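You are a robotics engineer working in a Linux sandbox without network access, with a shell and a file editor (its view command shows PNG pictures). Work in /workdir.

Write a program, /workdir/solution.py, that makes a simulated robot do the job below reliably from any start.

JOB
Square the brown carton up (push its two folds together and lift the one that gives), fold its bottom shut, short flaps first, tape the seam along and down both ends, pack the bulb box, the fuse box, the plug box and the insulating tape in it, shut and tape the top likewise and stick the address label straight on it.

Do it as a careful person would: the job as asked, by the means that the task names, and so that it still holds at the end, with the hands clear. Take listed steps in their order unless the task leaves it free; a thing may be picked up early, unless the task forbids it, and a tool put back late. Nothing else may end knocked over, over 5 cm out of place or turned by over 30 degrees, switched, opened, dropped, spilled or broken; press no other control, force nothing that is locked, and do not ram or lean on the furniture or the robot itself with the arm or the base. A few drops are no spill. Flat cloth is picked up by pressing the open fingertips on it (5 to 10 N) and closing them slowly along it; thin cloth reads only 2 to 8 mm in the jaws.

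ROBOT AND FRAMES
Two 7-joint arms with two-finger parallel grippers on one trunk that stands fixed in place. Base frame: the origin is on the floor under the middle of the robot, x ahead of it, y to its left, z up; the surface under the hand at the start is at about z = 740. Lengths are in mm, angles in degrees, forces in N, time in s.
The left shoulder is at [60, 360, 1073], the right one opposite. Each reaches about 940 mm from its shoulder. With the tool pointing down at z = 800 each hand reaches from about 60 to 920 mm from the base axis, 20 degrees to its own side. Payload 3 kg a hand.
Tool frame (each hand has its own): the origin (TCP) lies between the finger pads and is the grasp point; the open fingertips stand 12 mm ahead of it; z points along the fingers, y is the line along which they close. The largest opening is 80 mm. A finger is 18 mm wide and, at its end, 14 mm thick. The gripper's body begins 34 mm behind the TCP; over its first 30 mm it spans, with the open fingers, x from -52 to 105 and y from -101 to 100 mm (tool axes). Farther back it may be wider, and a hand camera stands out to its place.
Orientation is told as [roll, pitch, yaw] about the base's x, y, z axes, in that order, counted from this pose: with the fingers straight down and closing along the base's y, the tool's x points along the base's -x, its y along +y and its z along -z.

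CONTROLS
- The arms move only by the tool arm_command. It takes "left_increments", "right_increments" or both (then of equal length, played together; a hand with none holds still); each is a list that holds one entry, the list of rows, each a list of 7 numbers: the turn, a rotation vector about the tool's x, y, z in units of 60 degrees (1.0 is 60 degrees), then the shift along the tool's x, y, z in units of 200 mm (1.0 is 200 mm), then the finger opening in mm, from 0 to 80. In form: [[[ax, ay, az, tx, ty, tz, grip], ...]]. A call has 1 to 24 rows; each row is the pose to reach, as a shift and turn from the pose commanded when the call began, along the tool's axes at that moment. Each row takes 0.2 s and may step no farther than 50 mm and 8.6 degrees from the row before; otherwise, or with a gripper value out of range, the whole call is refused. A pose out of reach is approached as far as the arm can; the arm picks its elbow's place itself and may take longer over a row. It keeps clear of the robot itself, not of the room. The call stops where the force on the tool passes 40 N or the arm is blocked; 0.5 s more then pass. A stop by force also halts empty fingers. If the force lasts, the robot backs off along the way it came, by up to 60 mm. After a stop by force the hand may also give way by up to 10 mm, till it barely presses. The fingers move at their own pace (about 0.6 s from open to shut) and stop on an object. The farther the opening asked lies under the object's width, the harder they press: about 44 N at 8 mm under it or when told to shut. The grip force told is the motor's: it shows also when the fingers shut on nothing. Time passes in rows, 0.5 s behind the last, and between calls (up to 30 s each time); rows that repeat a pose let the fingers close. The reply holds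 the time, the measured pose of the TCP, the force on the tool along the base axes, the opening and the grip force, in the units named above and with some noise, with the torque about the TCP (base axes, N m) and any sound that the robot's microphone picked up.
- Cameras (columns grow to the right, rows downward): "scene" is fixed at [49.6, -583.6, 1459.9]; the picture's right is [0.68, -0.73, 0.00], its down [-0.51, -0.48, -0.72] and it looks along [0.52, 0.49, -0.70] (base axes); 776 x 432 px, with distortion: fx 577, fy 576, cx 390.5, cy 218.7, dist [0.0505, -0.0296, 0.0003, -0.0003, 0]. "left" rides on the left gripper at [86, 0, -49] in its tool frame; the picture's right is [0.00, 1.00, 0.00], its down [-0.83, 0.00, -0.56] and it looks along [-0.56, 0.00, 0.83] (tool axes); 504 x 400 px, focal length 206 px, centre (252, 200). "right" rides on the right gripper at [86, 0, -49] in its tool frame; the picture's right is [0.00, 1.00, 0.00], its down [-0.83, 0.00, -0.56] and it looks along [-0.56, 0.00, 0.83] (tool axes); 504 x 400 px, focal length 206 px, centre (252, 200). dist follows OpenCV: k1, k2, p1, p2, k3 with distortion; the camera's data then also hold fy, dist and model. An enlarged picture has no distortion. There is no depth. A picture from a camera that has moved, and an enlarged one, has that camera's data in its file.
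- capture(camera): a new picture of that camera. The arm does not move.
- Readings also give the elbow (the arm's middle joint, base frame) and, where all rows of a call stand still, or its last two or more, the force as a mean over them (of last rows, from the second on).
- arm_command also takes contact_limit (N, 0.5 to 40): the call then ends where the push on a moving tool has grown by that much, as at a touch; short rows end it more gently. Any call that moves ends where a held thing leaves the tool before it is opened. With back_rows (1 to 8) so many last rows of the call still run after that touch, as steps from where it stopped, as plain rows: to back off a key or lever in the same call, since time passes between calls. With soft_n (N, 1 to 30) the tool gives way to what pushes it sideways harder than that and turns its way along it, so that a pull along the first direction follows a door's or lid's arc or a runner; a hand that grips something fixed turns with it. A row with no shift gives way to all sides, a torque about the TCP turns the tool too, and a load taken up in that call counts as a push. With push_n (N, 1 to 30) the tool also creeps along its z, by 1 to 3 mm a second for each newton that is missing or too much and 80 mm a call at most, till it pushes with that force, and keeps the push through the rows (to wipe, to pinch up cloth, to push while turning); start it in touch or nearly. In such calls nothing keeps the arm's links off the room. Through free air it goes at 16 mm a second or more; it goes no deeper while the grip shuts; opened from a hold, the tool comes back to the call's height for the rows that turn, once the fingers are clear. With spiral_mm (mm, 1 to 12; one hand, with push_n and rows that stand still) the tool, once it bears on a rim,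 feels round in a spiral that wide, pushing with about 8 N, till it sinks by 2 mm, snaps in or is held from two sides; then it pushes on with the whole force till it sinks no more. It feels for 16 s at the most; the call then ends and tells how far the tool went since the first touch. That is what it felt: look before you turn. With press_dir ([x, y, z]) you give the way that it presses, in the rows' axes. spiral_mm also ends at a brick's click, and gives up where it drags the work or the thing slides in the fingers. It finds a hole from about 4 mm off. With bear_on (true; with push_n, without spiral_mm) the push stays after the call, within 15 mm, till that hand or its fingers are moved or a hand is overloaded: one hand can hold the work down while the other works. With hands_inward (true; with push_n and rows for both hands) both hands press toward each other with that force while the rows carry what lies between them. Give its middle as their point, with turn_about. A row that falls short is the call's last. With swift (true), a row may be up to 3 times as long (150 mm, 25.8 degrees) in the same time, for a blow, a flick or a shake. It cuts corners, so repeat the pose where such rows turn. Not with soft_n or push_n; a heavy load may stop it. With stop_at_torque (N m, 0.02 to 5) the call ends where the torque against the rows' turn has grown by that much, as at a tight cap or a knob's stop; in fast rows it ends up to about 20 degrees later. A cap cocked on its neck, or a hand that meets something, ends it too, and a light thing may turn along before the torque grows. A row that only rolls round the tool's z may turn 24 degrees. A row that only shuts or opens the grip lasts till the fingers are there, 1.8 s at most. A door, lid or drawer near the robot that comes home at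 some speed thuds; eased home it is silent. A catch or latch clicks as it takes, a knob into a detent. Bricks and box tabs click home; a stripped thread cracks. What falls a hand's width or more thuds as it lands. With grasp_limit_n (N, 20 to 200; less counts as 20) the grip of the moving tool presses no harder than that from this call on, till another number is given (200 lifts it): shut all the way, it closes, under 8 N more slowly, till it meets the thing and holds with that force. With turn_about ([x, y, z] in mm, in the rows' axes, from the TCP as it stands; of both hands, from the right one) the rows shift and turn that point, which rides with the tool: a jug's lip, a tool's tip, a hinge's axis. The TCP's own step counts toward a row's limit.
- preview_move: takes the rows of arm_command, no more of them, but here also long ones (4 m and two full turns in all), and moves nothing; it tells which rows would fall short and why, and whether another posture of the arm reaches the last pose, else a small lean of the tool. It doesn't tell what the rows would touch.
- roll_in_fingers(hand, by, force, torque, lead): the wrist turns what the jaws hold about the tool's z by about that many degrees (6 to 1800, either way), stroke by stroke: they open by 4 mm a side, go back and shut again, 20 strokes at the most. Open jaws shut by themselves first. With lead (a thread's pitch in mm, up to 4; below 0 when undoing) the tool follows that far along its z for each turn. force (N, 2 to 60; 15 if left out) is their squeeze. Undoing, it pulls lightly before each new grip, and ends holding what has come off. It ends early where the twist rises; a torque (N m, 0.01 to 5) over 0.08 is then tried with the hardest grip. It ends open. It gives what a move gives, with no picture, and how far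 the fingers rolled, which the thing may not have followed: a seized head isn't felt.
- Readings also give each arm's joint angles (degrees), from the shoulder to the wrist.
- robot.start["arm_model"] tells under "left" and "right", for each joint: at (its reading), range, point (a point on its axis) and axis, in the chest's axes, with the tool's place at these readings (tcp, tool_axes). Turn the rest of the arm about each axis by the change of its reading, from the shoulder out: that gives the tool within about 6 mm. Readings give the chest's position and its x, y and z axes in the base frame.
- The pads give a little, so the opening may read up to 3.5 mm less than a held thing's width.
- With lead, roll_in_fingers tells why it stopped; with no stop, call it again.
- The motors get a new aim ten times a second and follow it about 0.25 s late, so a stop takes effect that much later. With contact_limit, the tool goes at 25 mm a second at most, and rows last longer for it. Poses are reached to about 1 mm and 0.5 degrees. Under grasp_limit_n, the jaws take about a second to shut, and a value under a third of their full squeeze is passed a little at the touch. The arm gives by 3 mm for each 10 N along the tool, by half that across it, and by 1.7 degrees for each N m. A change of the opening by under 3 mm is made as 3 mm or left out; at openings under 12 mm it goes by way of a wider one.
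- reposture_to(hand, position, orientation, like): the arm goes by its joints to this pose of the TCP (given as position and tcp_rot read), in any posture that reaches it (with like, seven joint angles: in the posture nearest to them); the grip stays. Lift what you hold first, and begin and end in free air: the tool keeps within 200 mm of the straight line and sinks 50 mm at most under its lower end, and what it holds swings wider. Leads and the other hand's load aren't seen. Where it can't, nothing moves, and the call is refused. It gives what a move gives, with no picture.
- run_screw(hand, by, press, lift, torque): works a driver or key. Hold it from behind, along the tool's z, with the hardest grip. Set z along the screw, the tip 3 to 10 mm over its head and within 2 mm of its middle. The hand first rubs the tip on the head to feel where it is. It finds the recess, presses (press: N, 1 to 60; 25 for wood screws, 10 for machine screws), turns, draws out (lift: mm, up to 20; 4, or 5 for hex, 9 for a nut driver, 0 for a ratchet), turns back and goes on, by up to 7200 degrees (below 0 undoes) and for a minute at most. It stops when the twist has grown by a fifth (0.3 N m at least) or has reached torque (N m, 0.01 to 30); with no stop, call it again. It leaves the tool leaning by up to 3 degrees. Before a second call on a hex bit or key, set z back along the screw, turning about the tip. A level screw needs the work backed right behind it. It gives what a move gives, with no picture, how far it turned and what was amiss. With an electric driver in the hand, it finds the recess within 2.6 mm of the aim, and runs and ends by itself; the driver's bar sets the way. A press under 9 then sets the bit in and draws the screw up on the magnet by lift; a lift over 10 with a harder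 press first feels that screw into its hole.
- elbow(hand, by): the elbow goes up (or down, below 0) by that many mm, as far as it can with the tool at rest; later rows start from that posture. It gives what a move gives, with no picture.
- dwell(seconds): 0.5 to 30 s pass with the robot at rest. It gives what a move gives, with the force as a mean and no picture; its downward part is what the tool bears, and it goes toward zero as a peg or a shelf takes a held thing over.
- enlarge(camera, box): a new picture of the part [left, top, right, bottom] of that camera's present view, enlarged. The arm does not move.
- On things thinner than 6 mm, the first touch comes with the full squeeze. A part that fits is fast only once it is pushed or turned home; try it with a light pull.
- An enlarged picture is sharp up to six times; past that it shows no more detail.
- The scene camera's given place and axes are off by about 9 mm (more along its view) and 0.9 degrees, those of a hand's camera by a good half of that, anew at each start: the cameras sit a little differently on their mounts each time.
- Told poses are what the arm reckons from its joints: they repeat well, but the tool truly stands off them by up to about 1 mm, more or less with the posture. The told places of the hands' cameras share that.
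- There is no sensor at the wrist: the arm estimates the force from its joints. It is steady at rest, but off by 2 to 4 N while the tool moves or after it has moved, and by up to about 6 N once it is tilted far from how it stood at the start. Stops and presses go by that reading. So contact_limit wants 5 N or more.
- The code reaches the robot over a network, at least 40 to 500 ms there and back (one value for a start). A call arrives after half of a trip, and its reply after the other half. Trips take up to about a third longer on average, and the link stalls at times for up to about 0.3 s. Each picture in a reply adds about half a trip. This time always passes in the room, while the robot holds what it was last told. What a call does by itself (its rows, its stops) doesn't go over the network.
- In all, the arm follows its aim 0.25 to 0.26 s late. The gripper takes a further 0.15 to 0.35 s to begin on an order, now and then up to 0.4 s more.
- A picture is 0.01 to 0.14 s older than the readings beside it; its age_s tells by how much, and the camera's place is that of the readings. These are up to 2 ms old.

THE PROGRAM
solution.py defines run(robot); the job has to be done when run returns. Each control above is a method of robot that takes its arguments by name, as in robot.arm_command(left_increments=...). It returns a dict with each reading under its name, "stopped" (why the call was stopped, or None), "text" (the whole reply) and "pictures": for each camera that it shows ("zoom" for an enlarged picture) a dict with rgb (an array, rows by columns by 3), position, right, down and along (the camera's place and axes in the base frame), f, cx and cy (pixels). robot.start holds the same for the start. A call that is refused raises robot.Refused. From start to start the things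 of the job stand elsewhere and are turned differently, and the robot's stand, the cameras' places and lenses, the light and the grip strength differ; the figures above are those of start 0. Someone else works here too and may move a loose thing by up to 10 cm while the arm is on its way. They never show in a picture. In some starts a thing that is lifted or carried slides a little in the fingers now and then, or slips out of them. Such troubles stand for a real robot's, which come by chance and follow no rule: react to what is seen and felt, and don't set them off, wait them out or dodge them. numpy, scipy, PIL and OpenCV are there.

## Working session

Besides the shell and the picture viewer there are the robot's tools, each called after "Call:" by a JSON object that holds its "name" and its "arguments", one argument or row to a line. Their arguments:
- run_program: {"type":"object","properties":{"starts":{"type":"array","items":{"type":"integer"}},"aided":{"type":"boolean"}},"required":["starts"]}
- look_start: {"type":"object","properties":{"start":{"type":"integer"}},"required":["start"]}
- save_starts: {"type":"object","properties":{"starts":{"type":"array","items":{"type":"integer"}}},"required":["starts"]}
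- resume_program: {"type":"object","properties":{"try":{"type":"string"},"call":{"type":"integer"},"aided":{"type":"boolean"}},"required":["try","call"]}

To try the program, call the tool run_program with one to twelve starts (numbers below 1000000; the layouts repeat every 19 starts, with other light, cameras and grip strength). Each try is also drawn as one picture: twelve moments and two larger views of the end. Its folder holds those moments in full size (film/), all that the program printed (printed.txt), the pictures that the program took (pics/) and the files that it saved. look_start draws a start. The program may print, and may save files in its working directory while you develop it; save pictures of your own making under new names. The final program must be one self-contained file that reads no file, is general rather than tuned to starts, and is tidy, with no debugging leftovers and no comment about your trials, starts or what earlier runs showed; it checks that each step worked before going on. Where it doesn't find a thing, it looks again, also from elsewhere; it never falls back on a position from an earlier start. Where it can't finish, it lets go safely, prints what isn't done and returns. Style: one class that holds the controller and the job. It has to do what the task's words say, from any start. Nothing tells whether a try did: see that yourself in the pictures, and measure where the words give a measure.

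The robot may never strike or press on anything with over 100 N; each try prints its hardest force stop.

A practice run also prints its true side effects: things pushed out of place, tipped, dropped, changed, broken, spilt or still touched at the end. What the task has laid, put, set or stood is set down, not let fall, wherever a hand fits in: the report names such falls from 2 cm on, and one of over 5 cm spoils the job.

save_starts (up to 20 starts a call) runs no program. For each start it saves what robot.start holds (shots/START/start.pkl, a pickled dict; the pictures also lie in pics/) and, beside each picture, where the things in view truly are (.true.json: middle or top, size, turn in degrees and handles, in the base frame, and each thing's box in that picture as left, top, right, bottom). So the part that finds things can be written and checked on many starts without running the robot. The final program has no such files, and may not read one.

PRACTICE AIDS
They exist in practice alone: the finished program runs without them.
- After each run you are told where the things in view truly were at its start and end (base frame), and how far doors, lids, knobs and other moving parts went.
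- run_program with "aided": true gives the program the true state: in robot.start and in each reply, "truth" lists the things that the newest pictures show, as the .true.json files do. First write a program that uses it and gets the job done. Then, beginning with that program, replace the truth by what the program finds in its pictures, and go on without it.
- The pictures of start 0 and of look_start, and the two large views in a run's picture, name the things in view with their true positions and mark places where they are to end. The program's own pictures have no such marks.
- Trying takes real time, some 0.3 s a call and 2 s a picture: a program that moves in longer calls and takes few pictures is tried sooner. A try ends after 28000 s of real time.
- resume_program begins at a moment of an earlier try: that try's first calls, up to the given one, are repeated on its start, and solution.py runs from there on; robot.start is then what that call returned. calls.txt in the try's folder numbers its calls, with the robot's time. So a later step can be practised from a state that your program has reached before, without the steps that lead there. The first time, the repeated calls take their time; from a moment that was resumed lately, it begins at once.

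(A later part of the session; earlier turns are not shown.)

```bash
cd /workdir && ls && wc -l src/*.py && cat mk.py && cat ed.py
```

```text
base.py
d0.txt
d1.txt
dbg.py
dr.sh
dry
dry.py
dry2.py
dryall.txt
e1.py
e2.py
e3.py
e4.py
e5.py
e6.py
ed.py
extra.json
gapat.py
gun.py
jm.py
k1.py
k2.py
k3.py
k4.py
k5.py
kin.py
last.sh
lastlog.py
lay.py
lb.py
lg.py
mk.py
mk.sh
mkworld.py
montage.py
mounts19.pkl
ortho.py
pics
pk.py
pr.py
runs
shots
show.py
smoke.py
solution.py
sq.py
src
src_072
src_074
start0
sv.py
t1.py
t10.py
t11.py
t12.py
t13.py
t14.py
t15.py
t16.py
t17.py
t18.py
t2.py
t3.py
t4.py
t5.py
t6.py
t7.py
t8.py
t9.py
top.py
tp.py
truth19.json
v
vt.py
world.py
x1.py
x2.py
x3.py
x4.py
x5.py
   322 src/a_head.py
   346 src/b_motion.py
   234 src/c2_find.py
   221 src/c_vision.py
   885 src/d_job.py
   153 src/dev.py
  2161 total
"""mk.py [final] [last=N] [n=PHASES] [from=RUNDIR:PHASE,...] [exp=file]"""
import sys,json,pickle,base64,glob
A=dict(a.split('=') if '=' in a else (a,1) for a in sys.argv[1:])
src=''.join(open('src/'+f+'.py').read() for f in('a_head','b_motion','c_vision','c2_find','d_job'))
if 'final' not in A:
    C={}
    if 'last' in A: C['last']=int(A['last'])
    if 'from' in A:
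        C['many']=[]
        for x in A['from'].split(','):
            r,p=x.split(':'); d=sorted(glob.glob(f'runs/{r}*'),key=len)[0]; n,st=pickle.load(open(f'{d}/state{p}.pkl','rb'))
            c=dict(first=int(p),call=n,state=base64.b64encode(pickle.dumps(st)).decode(),key=[float(v) for h in('left','right') for v in st['aim'][h][0]])
            if 'n' in A: c['last']=int(p)+int(A['n'])-1
            C['many'].append(c); print(d.split('/')[1],'call',n)
    X=json.load(open('truth19.json'))
    src+=f"\nCFG={C!r}\nGUNS={ {int(k):v['red tape gun']['centre'][:2] for k,v in X.items()}!r}\n"+open('src/dev.py').read()
    if 'exp' in A: src+=open(A['exp']).read()
compile(src,'solution.py','exec'); open('solution.py','w').write(src)
def sub(f,a,b,n=1):
    s=open('src/'+f).read(); assert s.count(a)>=1,(f,a[:60]); assert n!=1 or s.count(a)==1,(f,a[:60],s.count(a)); open('src/'+f,'w').write(s.replace(a,b))
def between(f,a,b,new):
    s=open('src/'+f).read(); i=s.index(a); j=s.index(b,i) if b else len(s); open('src/'+f,'w').write(s[:i]+new+s[j:])
```

```bash
cd /workdir && cat src/a_head.py src/b_motion.py
```

```text
"""Erects a flat carton, packs it, tapes it and labels it, with two arms.

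Lengths are in mm, angles in degrees.  A pose is (position, axes, finger opening).  A place is
(x, y, yaw) on the table.  A solid is (centre, axes, half sizes, colour, number of sides).
"""
import functools
import itertools
import re

import cv2
import numpy as np
from scipy.spatial.transform import Rotation

TABLE = 740.0
AHEAD, LEFT, UP = np.eye(3)
ORIGIN = np.zeros(3)
FINGERS_DOWN = np.diag([-1.0, 1.0, -1.0])
HANDS = ('left', 'right')
SIDE = {'left': 1, 'right': -1}

# The hand camera in the tool frame: its place, and its right, down and along as columns.
CAMERA_AT = np.array([86.0, 0.0, -49.0])
CAMERA_AXES = np.array([[0.0, -0.8269, -0.5623], [1.0, 0.0, 0.0], [0.0, -0.5623, 0.8269]])

# Mean and spread of log(red / green) and log(blue / green).
COLOURS = {
    'kraft': (0.21, -0.40, 0.11, 0.14), 'wood': (0.60, -0.60, 0.14, 0.35),
    'white': (0.01, -0.07, 0.08, 0.08), 'slate': (-0.12, 0.10, 0.14, 0.16),
    'yellow': (0.15, -1.05, 0.12, 0.35), 'red': (0.88, -0.15, 0.35, 0.13),
    'blue': (-0.45, 0.40, 0.22, 0.18), 'green': (-0.62, -0.60, 0.30, 0.25),
    'orange': (0.43, -0.85, 0.10, 0.25),
}

# The carton: inner half sizes, card thickness, half heights of the walls, lengths of the flaps.
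HALF_LENGTH, HALF_WIDTH, CARD = 110.0, 75.0, 3.5
LONG_WALL, SHORT_WALL, LONG_FLAP, SHORT_FLAP = 50.5, 46.5, 75.0, 77.0
MIDDLE_LEVEL = {'lying': TABLE + HALF_WIDTH + CARD, 'inverted': TABLE + LONG_WALL + LONG_FLAP,
                'on end': TABLE + HALF_LENGTH + CARD, 'upright': TABLE + LONG_WALL + CARD / 2}
OPEN, SPRUNG, SHUT = (0, 0, 0, 0), (51, 90, 51, 90), (90, 90, 90, 90)

# Size and colour of what is packed.
GOODS = {
    'bulb box': ((85, 40, 40), 'yellow'), 'fuse box': ((66, 42, 24), 'red'),
    'plug box': ((60, 52, 40), 'blue'), 'insulating tape': ((54, 54, 19), 'green'),
}
# Where each goes in the carton: how far left of its middle, on what, and how long it may lie across.
SLOTS = {'bulb box': (-29, None, 85), 'fuse box': (-32, 'bulb box', 66),
         'plug box': (45, None, 54), 'insulating tape': (42, 'plug box', 54)}
LABEL_LEVEL, LABEL_ASIDE = TABLE + 75, 36.0

# The tape gun, in the frame of a hand that comes square on its handle: its roller, and spheres (x, y, z, radius)
# that fill it.  Its seat is how it lies in the jaws: shifted along x and z, and pitched.  It is taken at the
# pitch to which its weight would turn it.
GUN_SEAT = np.array([22.8, -7.0, 17.3])
ROLLER, ROLLER_RADIUS, HANDLE = np.array([-194.2, -36.5, 0.0]), 12.0, 22.0
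ROLLER_OUT = HALF_LENGTH + CARD + ROLLER_RADIUS
GUN_SPHERES = np.array([(-91, 27, 0, 56), (-160, -15, 0, 28), (-188, -32, 0, 20), (45, 0, 0, 18), (88, 0, 0, 18)])

# A comfortable posture, the spread of the postures that are tried, and where an idle hand waits.
EASY_POSTURE = np.array([0.0, -10, 0, 125, 0, 65, -20])
POSTURE_SPREAD = np.array([45.0, 30, 45, 15, 85, 30, 70])
PARKED = {hand: (np.array([330.0, 560 * SIDE[hand], 1130]), FINGERS_DOWN, 80) for hand in HANDS}
ARM, UPPER_ARM, FOREARM, WRIST, WRIST_AND_HAND = np.s_[:11, :6, 6:12, 10:11, 11:]
TRUNK = (np.array([[0.0, 0, 900]]), np.array([150.0]))
NO_LOAD = np.zeros((0, 4))
NO_GO = 100


def vec(*values):
    return np.array(values, float)


def unit(v):
    return v / np.linalg.norm(v)


def sin(deg):
    return np.sin(np.radians(deg))


def cos(deg):
    return np.cos(np.radians(deg))


def wrap(deg, period=360):
    return (deg + period / 2) % period - period / 2


def heading(deg):
    return vec(cos(deg), sin(deg), 0)


def about(axis, deg):
    return Rotation.from_rotvec(np.radians(deg) * np.asarray(axis, float)).as_matrix()


def yawed(deg):
    return np.array([[cos(deg), -sin(deg), 0], [sin(deg), cos(deg), 0], [0, 0, 1]])


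def axes_from(z, y):
    return np.column_stack([np.cross(y, z), y, z])


def roll_pitch_yaw(turn):
    yaw = np.degrees(np.arctan2(turn[1, 0], turn[0, 0]))
    rest = yawed(-yaw) @ turn
    return np.r_[np.degrees(np.arctan2((-rest[1, 2], -rest[2, 0]), (rest[1, 1], rest[0, 0]))), yaw]


def angle_between(first, second):
    return np.degrees(np.arccos(np.clip((np.sum(first * second) - 1) / 2, -1, 1)))


def solid(centre, half, axes=np.eye(3), colour=None, sides=4):
    return vec(*centre), axes, vec(*half), colour, sides


def moved(solids, origin, axes):
    return [(origin + axes @ c, axes @ a, *rest) for c, a, *rest in solids]


def placed(solids, place):
    return moved(solids, vec(place[0], place[1], TABLE), yawed(place[2]))


def stacked(solids):
    return (np.array([s[i] for s in solids]) for i in range(3))


def carton_shape(stance, skew=0.0, flaps=OPEN):
    """The carton's panels over the origin.  The flaps (long, short, long, short) are the upper
    ones, as angles from open toward shut.  Its length runs along x unless it stands on end."""
    width = HALF_WIDTH * vec(sin(skew), cos(skew), 0)
    length = vec(HALF_LENGTH, 0, 0)
    corners = [-length - width, length - width, length + width, width - length]
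    lower = 90 if stance in ('on end', 'upright') else 0
    panels = []
    for i in range(4):
        start, end = corners[i], corners[(i + 1) % 4]
        along, half = unit(end - start), np.linalg.norm(end - start) / 2
        inward = np.cross(UP, along)
        middle = (start + end) / 2 - inward * CARD / 2
        hinge, flap = (SHORT_WALL, SHORT_FLAP) if i % 2 else (LONG_WALL, LONG_FLAP)
        panels.append(solid(middle, (half, CARD / 2, hinge), axes_from(UP, inward), 'kraft'))
        for way, angle in ((1, flaps[i]), (-1, lower)):
            tip = way * UP * cos(angle) + inward * sin(angle)
            panels.append(solid(middle + way * hinge * UP + tip * flap / 2, (half - 2, CARD / 2, flap / 2),
                                axes_from(tip, np.cross(tip, along)), 'kraft'))
    if stance == 'lying':
        return moved(panels, UP * (width[1] + CARD), about(AHEAD, 90))
    return moved(panels, UP * (MIDDLE_LEVEL[stance] - TABLE), about(LEFT, -90 if stance == 'on end' else 0))


def goods_shape(name, size):
    return [solid(UP * size[2] / 2, vec(*size) / 2, colour=GOODS[name][1], sides=24 if 'tape' in name else 4)]


def gun_shape(side=1):
    """The tape gun on its plate, from a spot on its handle: handle, roll, hub, nose.  Or with the plate on top."""
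    if side < 0:
        return [solid((-42, 0, 21), (55, 9, 15), colour='red'),
                solid((90, -24.5, 26), (53, 53, 25), colour='orange', sides=24),
                solid((80, -10, 54), (67, 33, 1)), solid((175, 22, 29), (34, 24, 29))]
    return [solid((-33, 0, 29), (64, 9, 15), colour='red'),
            solid((90, 24.5, 27.5), (53, 53, 25), colour='orange', sides=24),
            solid((90, 24.5, 52.8), (38, 38, 0.2), colour='red', sides=24),
            solid((175, -22, 29), (34, 24, 29))]


def held_gun_shape(seat):
    """The tape gun in the tool frame."""
    axes = about(LEFT, seat[2]) @ FINGERS_DOWN
    return moved(gun_shape(), vec(seat[0], 0, seat[1]) - 29 * axes[:, 2], axes)


def label_shape():
    """The label, its length along x, and the feeder under it."""
    return [solid((0, 0, LABEL_LEVEL - TABLE), (57, 38, 0.2), colour='white'),
            solid((26, 0, 37), (59, 60, 37))]


def ways_to_lie(name):
    """How a loose thing can lie, the usual way first: a size with the height last, or the gun's upper side."""
    if name not in GOODS:
        return [1, -1] if name == 'tape gun' else [None]
    size = GOODS[name][0]
    others = {other for other in itertools.permutations(size) if other[0] >= other[1]} - {size}
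    return [size] + sorted(others) * name.endswith('box')


def leaflet_shape():
    """The standing leaflet, from the middle of its foot; it leans toward x."""
    lean = about(LEFT, 28.5)
    return [solid(lean @ vec(1, 0, 151), (1, 210.5, 151), lean, 'white')]


def prism(sides):
    """Corners, and normals of the side faces, of a prism of half size one."""
    turns = np.arange(sides) * 360 / sides
    radius = 2 ** 0.5 if sides == 4 else 1
    corners = radius * np.column_stack([cos(turns - 180 / sides), sin(turns - 180 / sides)])
    return corners, np.column_stack([cos(turns), sin(turns)])


def ray_depths(eye, points, solids):
    """Where the ray to each point enters each solid, as a share of the way; inf where it misses."""
    centres, axes, halves = stacked(solids)
    halves = halves * np.array([[1, 1, 1] if s[4] == 4 else [0.85, 0.85, 1] for s in solids])
    origin = np.einsum('sji,sj->si', axes, eye - centres)
    way = np.einsum('sji,nj->nsi', axes, points - eye) + 1e-9
    one, two = (-halves - origin) / way, (halves - origin) / way
    enter, leave = np.minimum(one, two).max(-1), np.maximum(one, two).min(-1)
    return np.where((enter < leave) & (leave > 0), enter, np.inf)


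def gaps(points, solids):
    """Distance of each point from the nearest solid."""
    least = np.full(points.shape[:-1], np.inf)
    for centre, axes, half, _, sides in solids:
        local = (points - centre) @ axes
        out = np.abs(local) - half
        if sides > 4:
            out = np.stack([np.hypot(local[..., 0], local[..., 1]) - half[0], out[..., 2]], -1)
        outside = np.maximum(out, 0)
        least = np.minimum(least, np.sqrt((outside * outside).sum(-1)) + np.minimum(out.max(-1), 0))
    return least


def corners_of(solids):
    signs = np.array(list(itertools.product((-1, 1), repeat=3)))
    return np.vstack([centre + signs * half @ axes.T for centre, axes, half, _, _ in solids])


def bounds(solids):
    low, high = corners_of(solids).min(0), corners_of(solids).max(0)
    return solid((low + high) / 2, (high - low) / 2)


def hand_spheres(opening):
    """Spheres (x, y, z, radius) that fill the hand, its camera and its wrist, in the tool frame."""
    spheres = [(-42, 0, -62, 22), (92, 0, -66, 21), (55, 0, -82, 10), (0, 0, -130, 48), (0, 0, -185, 52),
               (0, 0, -240, 52)]
    spheres += [(0, y, z, 21) for y in np.linspace(-84, 84, 7) for z in (-55, -82)]
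    for k in (-1, 1):
        spheres += [(0, k * (opening / 2 + 5), 3, 10), (0, k * (opening / 2 + 14), -22, 12),
                    (0, k * 92, -46, 15), (0, k * 70, -130, 26)]
    return np.array(spheres)


def hand_points(opening):
    """Points on the edges of the hand's body, its block, its camera and its fingers, in the tool frame."""
    boxes = [((-20, -104, -100), (20, 104, -34)), ((-55, -17, -80), (-31, 17, -44)), ((74, -14, -82), (111, 14, -49)),
             ((-44, -30, -200), (44, 30, -110))]
    for k in (-1, 1):
        boxes += [((-9, k * opening / 2, -8), (9, k * (opening / 2 + 13), 12)),
                  ((-10, k * opening / 2, -34), (10, k * (opening / 2 + 24), -22))]
    return np.array([point for low, high in boxes for point in itertools.product(
        *(np.linspace(a, b, int(abs(b - a) / 25) + 2) for a, b in zip(low, high)))])


def penalty(value, good, bad):
    """Nothing while a value is on the good side, 10 at the bad mark, and very much beyond that."""
    share = np.maximum((good - value) / (good - bad), 0)
    return 10 * np.minimum(share, 3) ** 2 + 100 * (share > 1)


def rows_between(start, leg, step, turn):
    """Steps of the hands from their poses through those of a leg, all hands in time."""
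    paths = {hand: leg[hand] for hand in HANDS if hand in leg}
    rows, last = {hand: [] for hand in paths}, dict(start)
    for i in range(max(len(path) for path in paths.values())):
        goals = {hand: path[min(i, len(path) - 1)] for hand, path in paths.items()}
        count = int(max(max(np.linalg.norm(goal[0] - last[hand][0]) / step,
                            angle_between(goal[1], last[hand][1]) / turn) for hand, goal in goals.items()) + 0.999)
        for hand, (position, axes, opening) in goals.items():
            swing = Rotation.from_matrix(last[hand][1].T @ axes).as_rotvec()
            rows[hand] += [(last[hand][0] + share * (position - last[hand][0]),
                            last[hand][1] @ Rotation.from_rotvec(share * swing).as_matrix(), opening)
                           for share in np.linspace(0, 1, max(count, 1) + 1)[1:]]
        last.update(goals)
    return rows


def increment(start, pose):
    """A row of arm_command."""
    turn = np.degrees(Rotation.from_matrix(start[1].T @ pose[1]).as_rotvec())
    return np.r_[turn / 60, (pose[0] - start[0]) @ start[1] / 200, pose[2]].tolist()


def pose_at(pose, place):
    """A pose that was laid out round the origin, for a place."""
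    return vec(place[0], place[1], 0) + yawed(place[2]) @ pose[0], yawed(place[2]) @ pose[1], pose[2]


def at_place(legs, place):
    return [{key: [pose_at(pose, place) for pose in value] if key in HANDS else value for key, value in leg.items()}
            for leg in legs]


def touching(point, axes, spot, opening):
    """The pose that brings a spot of the tool frame to a point."""
    return point - axes @ spot, axes, opening


def shifted(pose, shift, opening=None):
    return pose[0] + shift, pose[1], pose[2] if opening is None else opening


def leaning(hand, lean):
    """Fingers down and closing along y, with the hand leaning out to its own side."""
    return about(AHEAD, -SIDE[hand] * lean) @ FINGERS_DOWN


def both(pose_of, rows, **pace):
    """A leg in which both hands go through pose_of(hand, *row)."""
    return dict({hand: [pose_of(hand, *row) for row in rows] for hand in HANDS}, **pace)


class Packer:
    """The controller of both arms and their cameras, and the job."""

    def __init__(self, robot):
        self.robot = robot
        self.now = robot.start
        self.rng = np.random.default_rng(1)
        self.chains = {hand: self.chain_of(robot.start, hand) for hand in HANDS}
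        self.aim = {hand: (*self.pose(hand), min(self.opening(hand), 80)) for hand in HANDS}
        self.trail = []
        self.loads = {hand: NO_LOAD for hand in HANDS}
        self.held = None
        self.mounts = {hand: np.zeros(6) for hand in HANDS}
        self.lens = {hand: {key: robot.start['pictures'][hand][key] for key in ('f', 'cx', 'cy')} for hand in HANDS}
        self.things = {}
        self.places = {}
        self.lies = {name: ways_to_lie(name)[0] for name in (*GOODS, 'tape gun')}
        self.desk = None
        self.stance, self.skew, self.flaps = 'lying', 88.0, np.zeros(4)
        self.seat, self.gun_home = GUN_SEAT, None
        self.strokes = self.strokes_seen = self.rips = 0
        self.packed = {}

    # ------------------------------------------------------------------ moving

    def pose(self, hand):
        turn = Rotation.from_euler('xyz', self.now[hand + '_tcp_rot'], degrees=True)
        return vec(*self.now[hand + '_position']), turn.as_matrix() @ FINGERS_DOWN

    def angles(self, hand):
        return vec(*self.now[hand + '_joint angles'])

    def opening(self, hand):
        return self.now[hand + '_gripper_width']

    def move(self, step=30, turn=7, hold=0, wait=0, options=None, **paths):
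        """Runs one leg: the hands through their poses, then rows at rest.  False if it was cut short."""
< truncated lines 357-421 >
...ard(hand, angles[None])[:2])
        turn = roll_pitch_yaw(axes @ FINGERS_DOWN)
        self.now = self.robot.reposture_to(hand=hand, position=position.tolist(), orientation=turn.tolist(),
                                           like=angles.tolist())
        reached = self.pose(hand) if self.now['stopped'] else (position, axes)
        self.aim = dict(self.aim, **{hand: (*reached, self.aim[hand][2])})
        self.trail = []
        if self.now['stopped']:
            raise RuntimeError(self.now['stopped'])

    def stage(self, legs, but=('carton',)):
        """Brings the hands to the first poses of the legs, in postures from which they can run them,
        clear of all things but the named ones.  An idle hand is parked."""
        postures = {}
        if legs:
            (cost,), (postures,) = self.rate(legs, [ORIGIN], 150, True, but)
            if cost >= NO_GO:
                raise RuntimeError('no posture of the arms fits')
        firsts = {hand: next((leg[hand][0] for leg in legs if hand in leg), PARKED[hand]) for hand in HANDS}
        goals = {hand: postures[hand] if hand in postures else self.parked(hand) for hand in HANDS}
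        for attempt in range(4):
            try:
                for hand, route in self.routes(goals, attempt):
                    for angles in route:
                        last = np.allclose(angles, goals[hand])
                        if np.abs(angles - self.angles(hand)).max() > 4 or (last and hand in postures):
                            self.reposture(hand, angles, firsts[hand] if last else None)
                return
            except self.robot.Refused:
                continue
        raise RuntimeError('no free way for the arms')

    def routes(self, goals, caution):
        """Routes for both arms, one after the other; with caution, by way of a parked arm and of detours."""
        start = {hand: self.angles(hand) for hand in HANDS}

        def gap(hand, angles, other):
            return self.gap_between(self.arm_spheres(hand, angles), self.arm_spheres(HANDS[hand == 'left'], other))

        needed = min(60, gap('left', goals['left'], goals['right']) - 5)
        plans = [[(first, start[first], goals[first], start[second]), (second, start[second], goals[second], goals[first])]
                 for first, second in (HANDS, HANDS[::-1]) if not caution]
        for first, second in (HANDS, HANDS[::-1])[::-1 if caution % 2 else 1]:
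            aside = self.parked(first)
            plans.append([(first, start[first], aside, start[second]), (second, start[second], goals[second], aside),
                          (first, aside, goals[first], goals[second])])
        for plan in plans:
            if all(gap(hand, goal, other) > needed for hand, _, goal, other in plan):
                routes = [(move[0], self.route(*move, caution > 1)) for move in plan]
                if all(route for _, route in routes):
                    return routes
        raise RuntimeError('no free way for the arms')

    def perform(self, legs, but=('carton',)):
        self.stage(legs, but)
        self.play(legs)

    # ------------------------------------------------------------------ planning

    @staticmethod
    def chain_of(start, hand):
        model, chest, origin = start['arm_model'][hand], np.array(start['chest axes']), vec(*start['chest position'])
        axes = np.array([unit(axis @ chest) for axis in np.array(model['axis'])])
        crosses = np.array([np.cross(np.eye(3), axis) for axis in axes])
        return {'at': vec(*model['at']), 'axes': axes, 'points': origin + np.array(model['point']) @ chest,
                'crosses': crosses, 'squares': crosses @ crosses, 'range': np.array(model['range']).T,
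                'tcp': origin + vec(*model['tcp']) @ chest, 'tool': (np.array(model['tool_axes']) @ chest).T}

    def forward(self, hand, angles):
        """For many postures: the tool's position and axes, and each joint's axis and a point on it."""
        chain = self.chains[hand]
        change = (angles - chain['at'])[..., None, None]
        turns = np.eye(3) + sin(change) * chain['crosses'] + (1 - cos(change)) * chain['squares']
        turn, shift = np.tile(np.eye(3), (len(angles), 1, 1)), 0
        axes, points = [], []
        for i in range(7):
            axes.append(turn @ chain['axes'][i])
            points.append(turn @ chain['points'][i] + shift)
            turn = turn @ turns[:, i]
            shift = points[-1] - turn @ chain['points'][i]
        return turn @ chain['tcp'] + shift, turn @ chain['tool'], np.stack(axes, 1), np.stack(points, 1)

    def toward(self, hand, angles, positions, frames):
        """One least-change step of many postures toward their poses, and how far off they were."""
        tcp, tool, axes, points = self.forward(hand, angles)
        turn = frames @ tool.transpose(0, 2, 1)
        swing = (turn[:, [2, 0, 1], [1, 2, 0]] - turn[:, [1, 2, 0], [2, 0, 1]]) / 2
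        size = np.linalg.norm(swing, axis=1, keepdims=True) + 1e-9
        swing *= np.arctan2(size, (np.trace(turn, axis1=1, axis2=2)[:, None] - 1) / 2) / size
        error = np.hstack([(positions - tcp) / 300, swing])
        slopes = np.concatenate([np.cross(axes, tcp[:, None] - points) / 300, axes], 2)
        change = (slopes @ np.linalg.solve(slopes.transpose(0, 2, 1) @ slopes + 1e-4 * np.eye(6), error[..., None]))
        change = np.degrees(change[..., 0])
        change /= np.maximum(np.abs(change).max(1, keepdims=True) / 30, 1)
        return angles + change, 300 * np.linalg.norm(error, axis=1)

    def arm_spheres(self, hand, angles):
        """Centres and radii of spheres that fill the arm from its base out, the hand and its load."""
        tcp, tool, axes, joints = self.forward(hand, angles.reshape(-1, 7))
        shoulder, bend, elbow, wrist = (joints[:, i] for i in (0, 2, 3, 5))
        links = [shoulder - 240 * UP, shoulder - 120 * UP, shoulder - 76 * axes[:, 1], shoulder + 76 * axes[:, 1],
                 (shoulder + bend) / 2, bend, elbow - 50 * axes[:, 3], elbow + 50 * axes[:, 3]]
        links += [wrist + share * (elbow - wrist) for share in (0.65, 0.3, 0)]
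        links += [wrist + 0.15 * (elbow - wrist) + 75 * axes[:, 5]]
        spheres = np.vstack([hand_spheres(60), self.loads[hand]])
        centres = np.concatenate([np.stack(links, 1), tcp[:, None] + spheres[:, :3] @ tool.transpose(0, 2, 1)], 1)
        radii = np.r_[72, 72, 72, 72, 70, 70, 60, 60, 60, 58, 64, 50, spheres[:, 3]]
        return centres.reshape(angles.shape[:-1] + (-1, 3)), radii

    @staticmethod
    def part_of(spheres, part):
        return spheres[0][..., part, :], spheres[1][part]

    def own_gap(self, spheres):
        return np.minimum(self.gap_between(self.part_of(spheres, UPPER_ARM), self.part_of(spheres, WRIST_AND_HAND)),
                          self.gap_between(self.part_of(spheres, WRIST), TRUNK))

    @staticmethod
    def gap_between(one, other):
        """Least gap between two sets of spheres, each (centres, radii)."""
        squares = ((one[0] ** 2).sum(-1)[..., None] + (other[0] ** 2).sum(-1)[..., None, :]
                   - 2 * one[0] @ np.swapaxes(other[0], -1, -2))
        return (np.sqrt(np.maximum(squares, 0)) - one[1][:, None] - other[1]).min((-1, -2))

    def obstacles(self, *but):
        return [part for name, solids in self.things.items() if name not in but for part in solids]

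    def postures_for(self, hand, positions, frames, tries, but):
        """Postures from which the arm follows each of many paths.  Gives for each its path's number,
        its cost, and the joint angles on the way."""
        low, high = self.chains[hand]['range']
        seeds = EASY_POSTURE + POSTURE_SPREAD * np.random.default_rng(2).normal(size=(tries, 7))
        seeds[:2] = self.angles(hand), EASY_POSTURE
        owners = np.repeat(np.arange(positions.shape[1]), tries)
        angles = np.tile(seeds, (positions.shape[1], 1))
        for _ in range(16):
            angles, off = self.toward(hand, np.clip(angles, low + 8, high - 8), positions[0, owners], frames[0, owners])
        found = np.flatnonzero(off < 2)
        found = found[np.unique(np.column_stack([owners, angles // 12])[found], axis=0, return_index=True)[1]]
        owners, way, worst = owners[found], [angles[found]], np.zeros(len(found))
        for position, frame in zip(positions[1:], frames[1:]):
            angles, _ = self.toward(hand, way[-1], position[owners], frame[owners])
            angles, off = self.toward(hand, angles, position[owners], frame[owners])
            way.append(angles)
            worst = np.maximum(worst, off)
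        way = np.array(way)
        costs = (penalty(np.minimum(way - low - vec(0, 0, 0, 12, 0, 0, 0), high - way).min((0, 2)), 18, 2)
                 + penalty(np.abs(np.diff(way, axis=0, prepend=way[:1])).max((0, 2)), 20, 40) + NO_GO * (worst > 20)
                 + 0.3 * (((way - EASY_POSTURE) / POSTURE_SPREAD) ** 2).mean(0).sum(1))
        fit = costs < NO_GO
        owners, costs, way = owners[fit], costs[fit], way[:, fit]
        if len(owners):
            spheres = self.arm_spheres(hand, way[::2])
            centres, radii = self.part_of(spheres, FOREARM)
            room = np.minimum(gaps(centres, self.obstacles(*but)), centres[..., 2] - TABLE) - radii
            costs += penalty(room.min((0, 2)), 45, 5) + penalty(self.own_gap(spheres).min(0), 55, 12)
        return owners, costs, way

    def rate(self, legs, places, tries=16, from_here=False, but=('carton',)):
        """What it costs to run the legs at each of the places, and the best postures to begin from."""
        rows = {hand: [next(leg[hand][0] for leg in legs if hand in leg)]
                for hand in HANDS if any(hand in leg for leg in legs)}
        for leg in legs:
            start = {hand: path[-1] for hand, path in rows.items()}
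            steps = rows_between(start, {hand: leg.get(hand, [start[hand]]) for hand in rows}, 15, 4)
            count = len(next(iter(steps.values())))
            for i in range(count):
                apart = max(max(np.linalg.norm(steps[hand][i][0] - path[-1][0]) / 45,
                                angle_between(steps[hand][i][1], path[-1][1]) / 10) for hand, path in rows.items())
                if apart > (1 if i < count - 1 else 0.2):
                    for hand, path in rows.items():
                        path.append(steps[hand][i])
        turns = np.array([yawed(place[2]) for place in places])
        costs, paths = np.zeros(len(places)), {}
        for hand, path in rows.items():
            positions = np.array([turns @ pose[0] for pose in path]) + np.asarray(places) * (1, 1, 0)
            paths[hand] = positions, np.array([turns @ pose[1] for pose in path])
            room = np.inf
            for position, frame, pose in zip(*paths[hand], path):
                spheres = np.vstack([hand_spheres(pose[2]), self.loads[hand]])
                centres = position[:, None] + spheres[:, :3] @ frame.transpose(0, 2, 1)
                room = np.minimum(room, (gaps(centres, self.obstacles(*but)) - spheres[:, 3]).min(1))
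            costs += penalty(room, 25, 1)
        if len(rows) == 2:
            spheres = hand_spheres(80)
            left, right = (np.array([p + spheres[:, :3] @ a.T for p, a, _ in rows[hand]]) for hand in HANDS)
            costs += penalty(self.gap_between((left, spheres[:, 3]), (right, spheres[:, 3])).min(), 20, 0)
        clear = np.flatnonzero(costs < NO_GO)
        best = [None] * len(places)
        if not len(clear):
            return costs, best
        choices = {hand: self.postures_for(hand, p[:, clear], f[:, clear], tries, but) for hand, (p, f) in paths.items()}
        for number, index in enumerate(clear):
            options = {}
            for hand, (owners, cost, way) in choices.items():
                mine = np.flatnonzero(owners == number)
                cost = cost[mine] + from_here * 0.01 * np.abs(way[0, mine] - self.angles(hand)).max(1)
                order = cost.argsort()[:12 if from_here else 4]
                options[hand] = cost[order], way[:, mine[order]]
            if min(len(cost) for cost, _ in options.values()) == 0:
                costs[index] += 3 * NO_GO
                continue
            total = next(iter(options.values()))[0]
            if len(options) == 2:
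                left = self.arm_spheres('left', options['left'][1][::2, :, None])
                right = self.arm_spheres('right', options['right'][1][::2, None])
                gap = np.minimum(self.gap_between(self.part_of(left, ARM), right),
                                 self.gap_between(left, self.part_of(right, ARM))).min(0)
                total = options['left'][0][:, None] + options['right'][0] + penalty(gap, 90, 35)
            picks = np.unravel_index(total.argmin(), total.shape)
            costs[index] += total.min()
            best[index] = {hand: options[hand][1][0, pick] for hand, pick in zip(options, picks)}
        return costs, best

    def parked(self, hand):
        angles = EASY_POSTURE[None]
        for _ in range(12):
            angles, _ = self.toward(hand, angles, PARKED[hand][0][None], PARKED[hand][1][None])
        return angles[0]

    def route(self, hand, start, goal, other, detour):
        """Postures, a short way apart, that lead to the goal clear of everything; None if there are none."""
        other = self.arm_spheres(HANDS[hand == 'left'], other)
        low, high = self.chains[hand]['range']

        def room(angles):
            spheres = self.arm_spheres(hand, angles)
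            centres, radii = self.part_of(spheres, np.s_[FOREARM.start:])
            free = np.minimum(gaps(centres, self.obstacles()), centres[..., 2] - TABLE - 20) - radii
            return np.stack([free.min(-1), self.own_gap(spheres) - 15, self.gap_between(spheres, other) - 25], -1)

        needed = np.minimum(room(np.array([start, goal])).min(0) - 3, 35)
        vias = ((start + goal) / 2)[None]
        for spread in (0, 15, 30, 45)[detour:]:
            if spread:
                middles = np.where(self.rng.random((120, 1)) < 0.7, (start + goal) / 2, self.parked(hand))
                vias = np.clip(middles + spread * self.rng.normal(size=(120, 7)), low + 12, high - 12)
            shares = np.linspace(0, 1, 14)[:, None, None]
            ways = np.concatenate([start + shares * (vias - start), vias + shares * (goal - vias)])
            lengths = np.linalg.norm(vias - start, axis=1) + np.linalg.norm(goal - vias, axis=1)
            lengths[(room(ways) < needed).any((0, 2))] = np.inf
            if np.isfinite(lengths.min()):
                stops = [start, vias[lengths.argmin()], goal] if spread else [start, goal]
                stride = 25 if len(self.loads[hand]) else 45
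                return [angles for one, two in zip(stops, stops[1:])
                        for angles in np.linspace(one, two, int(np.abs(two - one).max() / stride) + 2)[1:]]
        return None
```

```bash
cd /workdir && sed -n 28,105p src/b_motion.py
```

```text
        return vec(*self.now[hand + '_joint angles'])

    def opening(self, hand):
        return self.now[hand + '_gripper_width']

    def move(self, step=30, turn=7, hold=0, wait=0, options=None, **paths):
        """Runs one leg: the hands through their poses, then rows at rest.  False if it was cut short."""
        paths = rows_between(self.aim, paths, step, turn)
        rows = [dict(self.aim, **dict(zip(paths, poses))) for poses in zip(*paths.values())]
        rows += rows[-1:] * hold
        for first in range(0, len(rows), 24):
            batch = rows[first:first + 24]
            increments = {hand + '_increments': [[increment(self.aim[hand], row[hand]) for row in batch]]
                          for hand in paths}
            self.now = self.robot.arm_command(**increments, **(options or {}))
            self.rips += len(re.findall(r'\brip\b', self.now['text']))
            if self.now['stopped'] or 'out of reach' in self.now['text']:
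                last = np.argmin([sum(np.linalg.norm(row[hand][0] - self.pose(hand)[0]) for hand in paths)
                                  for row in batch])
                self.trail += [self.aim] + batch[:last]
                self.aim = dict(self.aim, **{hand: (*self.pose(hand), batch[last][hand][2]) for hand in paths})
                return False
            self.trail += [self.aim] + batch[:-1]
            self.aim = batch[-1]
        if wait:
            self.now = self.robot.dwell(seconds=wait)
        return True

    def play(self, legs):
        """Runs the legs.  If the last of several is out of reach, each hand goes as far as it can."""
        for leg in legs:
            if self.move(**leg):
                continue
            if self.now['stopped'] or leg is legs[0] or leg is not legs[-1]:
                raise RuntimeError(self.now['stopped'] or 'a pose is out of reach')
            for hand in leg.keys() & HANDS:
                if not self.move(**{hand: leg[hand]}):
                    self.move(**{hand: [shifted(self.aim[hand], 80 * UP)]})

    def grip(self, hand, opening, **options):
        self.play([{hand: [shifted(self.aim[hand], 0, opening)], 'hold': 4, 'options': options}])

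    def feel(self, hand, poses, felt):
        """Steps through the poses till felt(change of the force, change of the opening).  Gives that pose's number."""
        force, opening = vec(*self.now[hand + '_force']), self.opening(hand)
        for number, pose in enumerate(poses):
            self.play([{hand: [pose], 'step': 3, 'hold': 2}])
            if felt(self.now[hand + '_force'] - force, self.opening(hand) - opening):
                return number
        raise RuntimeError('the hand feels nothing where it should')

    def retrace(self):
        """Takes the hands back along the way they came since they were staged."""
        for _, rows in itertools.groupby(self.trail[::-1], lambda row: [row[hand][2] for hand in HANDS]):
            rows = list(rows)
            self.move(hold=3, **{hand: [shifted(self.aim[hand], 0, rows[0][hand][2])] for hand in HANDS})
            if not self.move(**{hand: [row[hand] for row in rows] for hand in HANDS}):
                self.rise()
                break
        self.trail = []

    def rise(self):
        """Takes the hands a little off the carton and straight up."""
        for hand in HANDS[::-1]:
            pose = self.aim[hand]
            if self.part_of(self.arm_spheres(hand, self.angles(hand)), WRIST_AND_HAND)[0][:, 2].min() < 1040:
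                away = 15 * unit((pose[0] - self.places['carton']) * (1, 1, 0))
                self.move(step=10, **{hand: [shifted(pose, away), shifted(pose, away + 150 * UP)]})
        self.trail = []

    def reposture(self, hand, angles, pose=None):
        position, axes = pose[:2] if pose else (part[0] for part in self.forward(hand, angles[None])[:2])
        turn = roll_pitch_yaw(axes @ FINGERS_DOWN)
        self.now = self.robot.reposture_to(hand=hand, position=position.tolist(), orientation=turn.tolist(),
                                           like=angles.tolist())
        reached = self.pose(hand) if self.now['stopped'] else (position, axes)
        self.aim = dict(self.aim, **{hand: (*reached, self.aim[hand][2])})
        self.trail = []
```

```bash
cd /workdir && cat src/c_vision.py
```

```text
    # ------------------------------------------------------------------ seeing

    @staticmethod
    def view_from(hand, picture, opening):
        """A picture with what the search needs: smoothed pixels, chroma and the hand's own fingers."""
        rgb = cv2.GaussianBlur(picture['rgb'].astype(np.float32), (0, 0), 0.8)
        logs = np.log(cv2.GaussianBlur(rgb, (0, 0), 0.8) + 4)
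        eye = vec(*picture['position'])
        axes = np.column_stack([picture['right'], picture['down'], picture['along']])
        tool = axes @ CAMERA_AXES.T
        fingers = [solid((0, k * (opening / 2 + 14), -14), (13, 18, 29)) for k in (-1, 1)]
        fingers.append(solid((0, 0, -60), (26, 110, 30)))
        return {'hand': hand, 'rgb': rgb, 'chroma': logs[..., [0, 2]] - logs[..., [1]], 'likeness': {},
                'position': eye, 'axes': axes, 'f': picture['f'], 'centre': vec(picture['cx'], picture['cy']) - 0.5,
                'fingers': moved(fingers, eye - tool @ CAMERA_AT, tool)}

    def camera(self, view, mounts=None):
        """The camera's place and axes, corrected for how it sits on its mount."""
        mount = (mounts or self.mounts)[view['hand']]
        return (view['position'] + view['axes'] @ mount[:3],
                view['axes'] @ Rotation.from_rotvec(np.radians(mount[3:])).as_matrix())

    def project(self, view, points, mounts=None):
        eye, axes = self.camera(view, mounts)
        local = (points - eye) @ axes
        depth = local[..., 2:]
        return view['centre'] + view['f'] * local[..., :2] / np.where(depth > 20, depth, 1e-3)

    @staticmethod
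    def sample(image, pixels, outside=0.0):
        flat = np.clip(pixels, -1e4, 1e4).reshape(-1, pixels.shape[-2], 2).astype(np.float32)
        parts = [cv2.remap(image, flat[i:i + 30000], None, cv2.INTER_LINEAR, borderValue=(outside,) * 3)
                 for i in range(0, len(flat), 30000)]
        return np.concatenate(parts).reshape(pixels.shape[:-1] + image.shape[2:])

    def likeness(self, view, colour):
        """How much each pixel looks like the colour, from 0 to 1; nan where the fingers hide it."""
        if colour not in view['likeness']:
            red, blue, red_spread, blue_spread = COLOURS[colour]
            off = ((view['chroma'] - (red, blue)) / (red_spread, blue_spread)) ** 2
            like = np.exp(-0.25 * off.sum(-1) ** 2 / 2).astype(np.float32)
            if colour == 'white':
                level = view['rgb'].mean(-1)
                like *= np.clip(level / np.percentile(level, 97) * 3 - 1, 0, 1)
            for finger in view['fingers'][:2]:
                hull = cv2.convexHull(np.clip(self.project(view, corners_of([finger])), -1e4, 1e4).astype(np.int32))
                cv2.fillConvexPoly(like, hull, float('nan'))
            view['likeness'][colour] = like
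        return view['likeness'][colour]

    def colour_score(self, views, spots, places):
        """For each place, how well the spots (colour, weight, points of a shape) match the views."""
        places = np.asarray(places, float)
        c, s = cos(places[:, 2:]), sin(places[:, 2:])
        score = np.zeros(len(places))
        for colour, weight, points in spots:
            x, y, z = points.T
            world = np.stack([places[:, :1] + c * x - s * y, places[:, 1:2] + s * x + c * y, TABLE + z + 0 * c], -1)
            seen = np.concatenate([self.sample(self.likeness(view, colour), self.project(view, world), np.nan)
                                   for view in views], 1)
            score += weight * np.nansum(seen, 1) / (np.isfinite(seen).sum(1) + 0.15 * len(points))
        return score

    @staticmethod
    def spots_of(shape):
        """Points on a shape that show its colours and, for a plain shape, points around it that must not."""
        rng, spots = np.random.default_rng(0), []
        colours = sorted({s[3] for s in shape if s[3]})
        for colour in colours:
            parts = [s for s in shape if s[3] == colour]
            points = []
            for centre, axes, half, _, sides in parts:
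                local = rng.uniform(-1, 1, (max(60 // len(parts), 10), 3))
                if half.min() > 5:
                    local[:, :2] *= 0.85 / np.linalg.norm(local[:, :2], np.inf if sides == 4 else 2, 1, True)
                    local[:, 2] = 1
                else:
                    local = np.sign(local) * np.abs(local) ** 0.4 * (0.93 if sides == 4 else 0.65)
                points.append(centre + local * half @ axes.T)
            points = np.vstack(points)
            lids = [s for s in shape if s[3] is None]
            if lids:
                points = points[ray_depths(1000 * UP, points, lids).min(1) > 1]
            spots.append((colour, 1 / len(colours), points))
        if len(shape) < 5:
            centre, axes, half, colour, sides = shape[0]
            ring = np.array([heading(turn) for turn in range(0, 360, 12)])
            ring /= np.linalg.norm(ring, np.inf if sides == 4 else 2, 1, True)
            order = [1, 2, 0] if half.argmin() == 0 else [0, 1, 2]
            spots.append((colour, -0.6, centre + ring * (half[order] + 14) @ axes[:, order].T))
        return spots

    def search(self, views, shape, middle, reach, turn, step, others=(), count=3):
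        """The few best places of a shape by its colours, within reach and turn of a place."""
        spots = self.spots_of(shape)
        radius = max(np.linalg.norm(points[:, :2], axis=1).max() for _, _, points in spots)
        steps = vec(step, step, min(np.degrees(step / radius), 30))

        def grid(centre, spans, pitch):
            lines = [c + p * np.arange(-(span // p), span // p + 1) for c, span, p in zip(centre, spans, pitch)]
            return np.array(list(itertools.product(*lines)))

        places = grid(middle, (*np.broadcast_to(reach, 2), turn), steps)
        places = places[gaps(np.column_stack([places[:, :2], np.full(len(places), TABLE + 25)]), others) > 8]
        few = [(colour, weight, points[::6]) for colour, weight, points in spots]
        rough = np.concatenate([self.colour_score(views, few, places[i:i + 20000]) for i in range(0, len(places), 20000)])
        places = places[rough.argsort()[-4000:]]
        scores = self.colour_score(views, spots, places)
        found = []
        for _ in range(count):
            best = places[scores.argmax()]
            near = grid(best, steps * (1, 1, turn > 0), steps / 3.01)
            fine = self.colour_score(views, spots, near)
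            found.append((fine.max(), near[fine.argmax()]))
            scores[(np.abs(places - best) < 2.5 * steps).all(1)] = -1
        return [(score, place) for score, place in found if score > 0.6 * max(s for s, _ in found)]

    def outline(self, view, solids, others, mounts=None):
        """Points on the visible outlines of the coloured solids: owner, own coordinates, image normal."""
        eye, camera_axes = self.camera(view, mounts)
        owners, spots, tangents = [], [], []
        for index, (centre, axes, half, colour, sides) in enumerate(solids):
            if colour is None:
                continue
            seen_from = (eye - centre) @ axes / half
            corners, normals = prism(sides)
            front = normals @ seen_from[:2] > 1
            edges = [((*corners[i], -1), (*corners[i], 1)) for i in range(sides) if front[i] != front[i - 1]]
            edges += [((*corners[i], z), (*corners[(i + 1) % sides], z))
                      for z in (-1, 1) for i in range(sides) if front[i] != (z * seen_from[2] > 1)]
            scale = view['f'] / max(np.linalg.norm(eye - centre), 100)
            for start, end in np.array(edges).reshape(-1, 2, 3):
                tangent = axes @ ((end - start) * half)
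                length = np.linalg.norm(tangent)
                number = min(int(length * scale / 6 + 0.7), 40) if length > 5 else 0
                for share in (np.arange(number) + 0.5) / max(number, 1):
                    owners.append(index)
                    spots.append(start + share * (end - start))
                    tangents.append(tangent)
        owners, spots = np.array(owners, int), np.array(spots).reshape(-1, 3)
        points = self.on_solids(solids, owners, spots)
        outward = np.cross(points - eye, np.array(tangents).reshape(-1, 3))
        inward = np.array([solids[i][0] for i in owners]).reshape(-1, 3) - points
        outward *= -np.sign((outward * inward).sum(1, keepdims=True)) / np.linalg.norm(outward, axis=1, keepdims=True)
        distance = np.linalg.norm(points - eye, axis=1, keepdims=True)
        beside = points + outward * np.maximum(distance * 2.5 / view['f'], 2.5)
        free = ray_depths(eye, beside, solids).min(1) > 1 + 8 / distance[:, 0]
        free &= ray_depths(eye, points, list(others) + view['fingers']).min(1) > 1
        free &= (ray_depths(eye, points, solids) > 1 - 2 / distance).all(1)
        pixels = self.project(view, points, mounts)
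        free &= ((pixels > 4) & (pixels < vec(*view['rgb'].shape[1::-1]) - 5)).all(1)
        normals = (outward @ camera_axes)[free, :2]
        return owners[free], spots[free], normals / np.linalg.norm(normals, axis=1, keepdims=True)

    @staticmethod
    def on_solids(solids, owners, spots):
        centres, axes, halves = stacked(solids)
        return centres[owners] + np.einsum('nij,nj->ni', axes[owners], spots * halves[owners])

    def edge_peaks(self, view, pixels, normals, colours, reach):
        """Offsets along the normals, and strengths, of the picture's edges near outline points."""
        offsets = np.arange(-reach - 2, reach + 3.0)
        line = pixels[:, None] + normals[:, None] * offsets[:, None]
        across = (normals @ ((0, 1), (-1, 0)))[:, None]
        profile = sum(self.sample(view['rgb'], line + k * across, np.nan) for k in (-2, 0, 2)) / 3
        slope = np.nan_to_num(np.linalg.norm(profile[:, 2:] - profile[:, :-2], axis=-1))
        before, here, after = slope[:, :-2], slope[:, 1:-1], slope[:, 2:]
        peak = (here > before) & (here >= after)
        where = offsets[2:-2] + 0.5 * (before - after) / np.where(peak, before - 2 * here + after, -1) * peak
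        contrast = (here / (np.nan_to_num(profile[:, 2:-2].mean(-1)) + 25)) ** 2
        inside = np.zeros(here.shape)
        for colour in set(colours):
            mine = colours == colour
            inside[mine] = self.sample(self.likeness(view, colour), line[mine, 2:-2] - 4 * normals[mine, None])
        return where, peak * contrast / (contrast + 0.012) * (0.3 + 0.7 * np.nan_to_num(inside))

    def fit(self, views, build, start, spread, others=(), reaches=(12, 6, 3)):
        """Adjusts the parameters of build(parameters) -> (solids, mounts) until its outlines lie on edges.
        Returns them, and for each solid how many outline points are visible and how many lie on an edge."""
        start, spread = np.array(start, float), np.array(spread, float)
        now = start.copy()
        for reach in reaches:
            solids, mounts = build(now)
            nudged = [build(now + 0.05 * step) for step in np.eye(len(now))]
            rows = []
            for view in views:
                owners, spots, normals = self.outline(view, solids, others, mounts)
                if len(owners):
                    pixels = self.project(view, self.on_solids(solids, owners, spots), mounts)
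                    shifts = [self.project(view, self.on_solids(s, owners, spots), m) - pixels for s, m in nudged]
                    colours = np.array([solids[i][3] for i in owners])
                    rows.append((owners, np.einsum('kni,ni->nk', np.array(shifts) / 0.05, normals),
                                 *self.edge_peaks(view, pixels, normals, colours, reach)))
            if not rows:
                return now, np.zeros(len(solids)), np.zeros(len(solids))
            owners, slopes, where, strength = (np.concatenate(part) for part in zip(*rows))
            change = np.zeros(len(now))
            for width in np.geomspace(reach / 2, reach / 4, 8):
                miss = where - (slopes @ change)[:, None]
                pull = strength * np.exp(-0.5 * (miss / width) ** 2)
                pull /= pull.sum(1, keepdims=True) + 0.15
                weight = 0.25 / width ** 2
                normal = weight * slopes.T @ (slopes * pull.sum(1, keepdims=True)) + np.diag(spread ** -2)
                change = np.linalg.solve(normal, weight * slopes.T @ (pull * where).sum(1)
                                         + (start - now) / spread ** 2)
            now += change
        on_edge = (np.minimum(strength / 0.25, 1) * (np.abs(where - (slopes @ change)[:, None]) < 1.5)).max(1)
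        return now, np.bincount(owners, minlength=len(solids)), np.bincount(owners, on_edge, len(solids))

    def locate(self, views, shape, middle, reach, turn, step, others=()):
        """How well the views show a rigid shape, and its place: None if they don't show it."""
        best = (0.0, None)
        for _, place in self.search(views, shape, middle, reach, turn, step, others, 5):
            place, seen, good = self.fit(views, lambda p: (placed(shape, p), None), place,
                                         (step, step, 15 if turn else 1e-3), others)
            colour = self.colour_score(views, self.spots_of(shape), [place])[0]
            support = good.sum() / (seen.sum() + 5)
            if colour > 0.2 and support > 0.3 and colour * support > best[0]:
                best = (colour * support, place)
        return best
```

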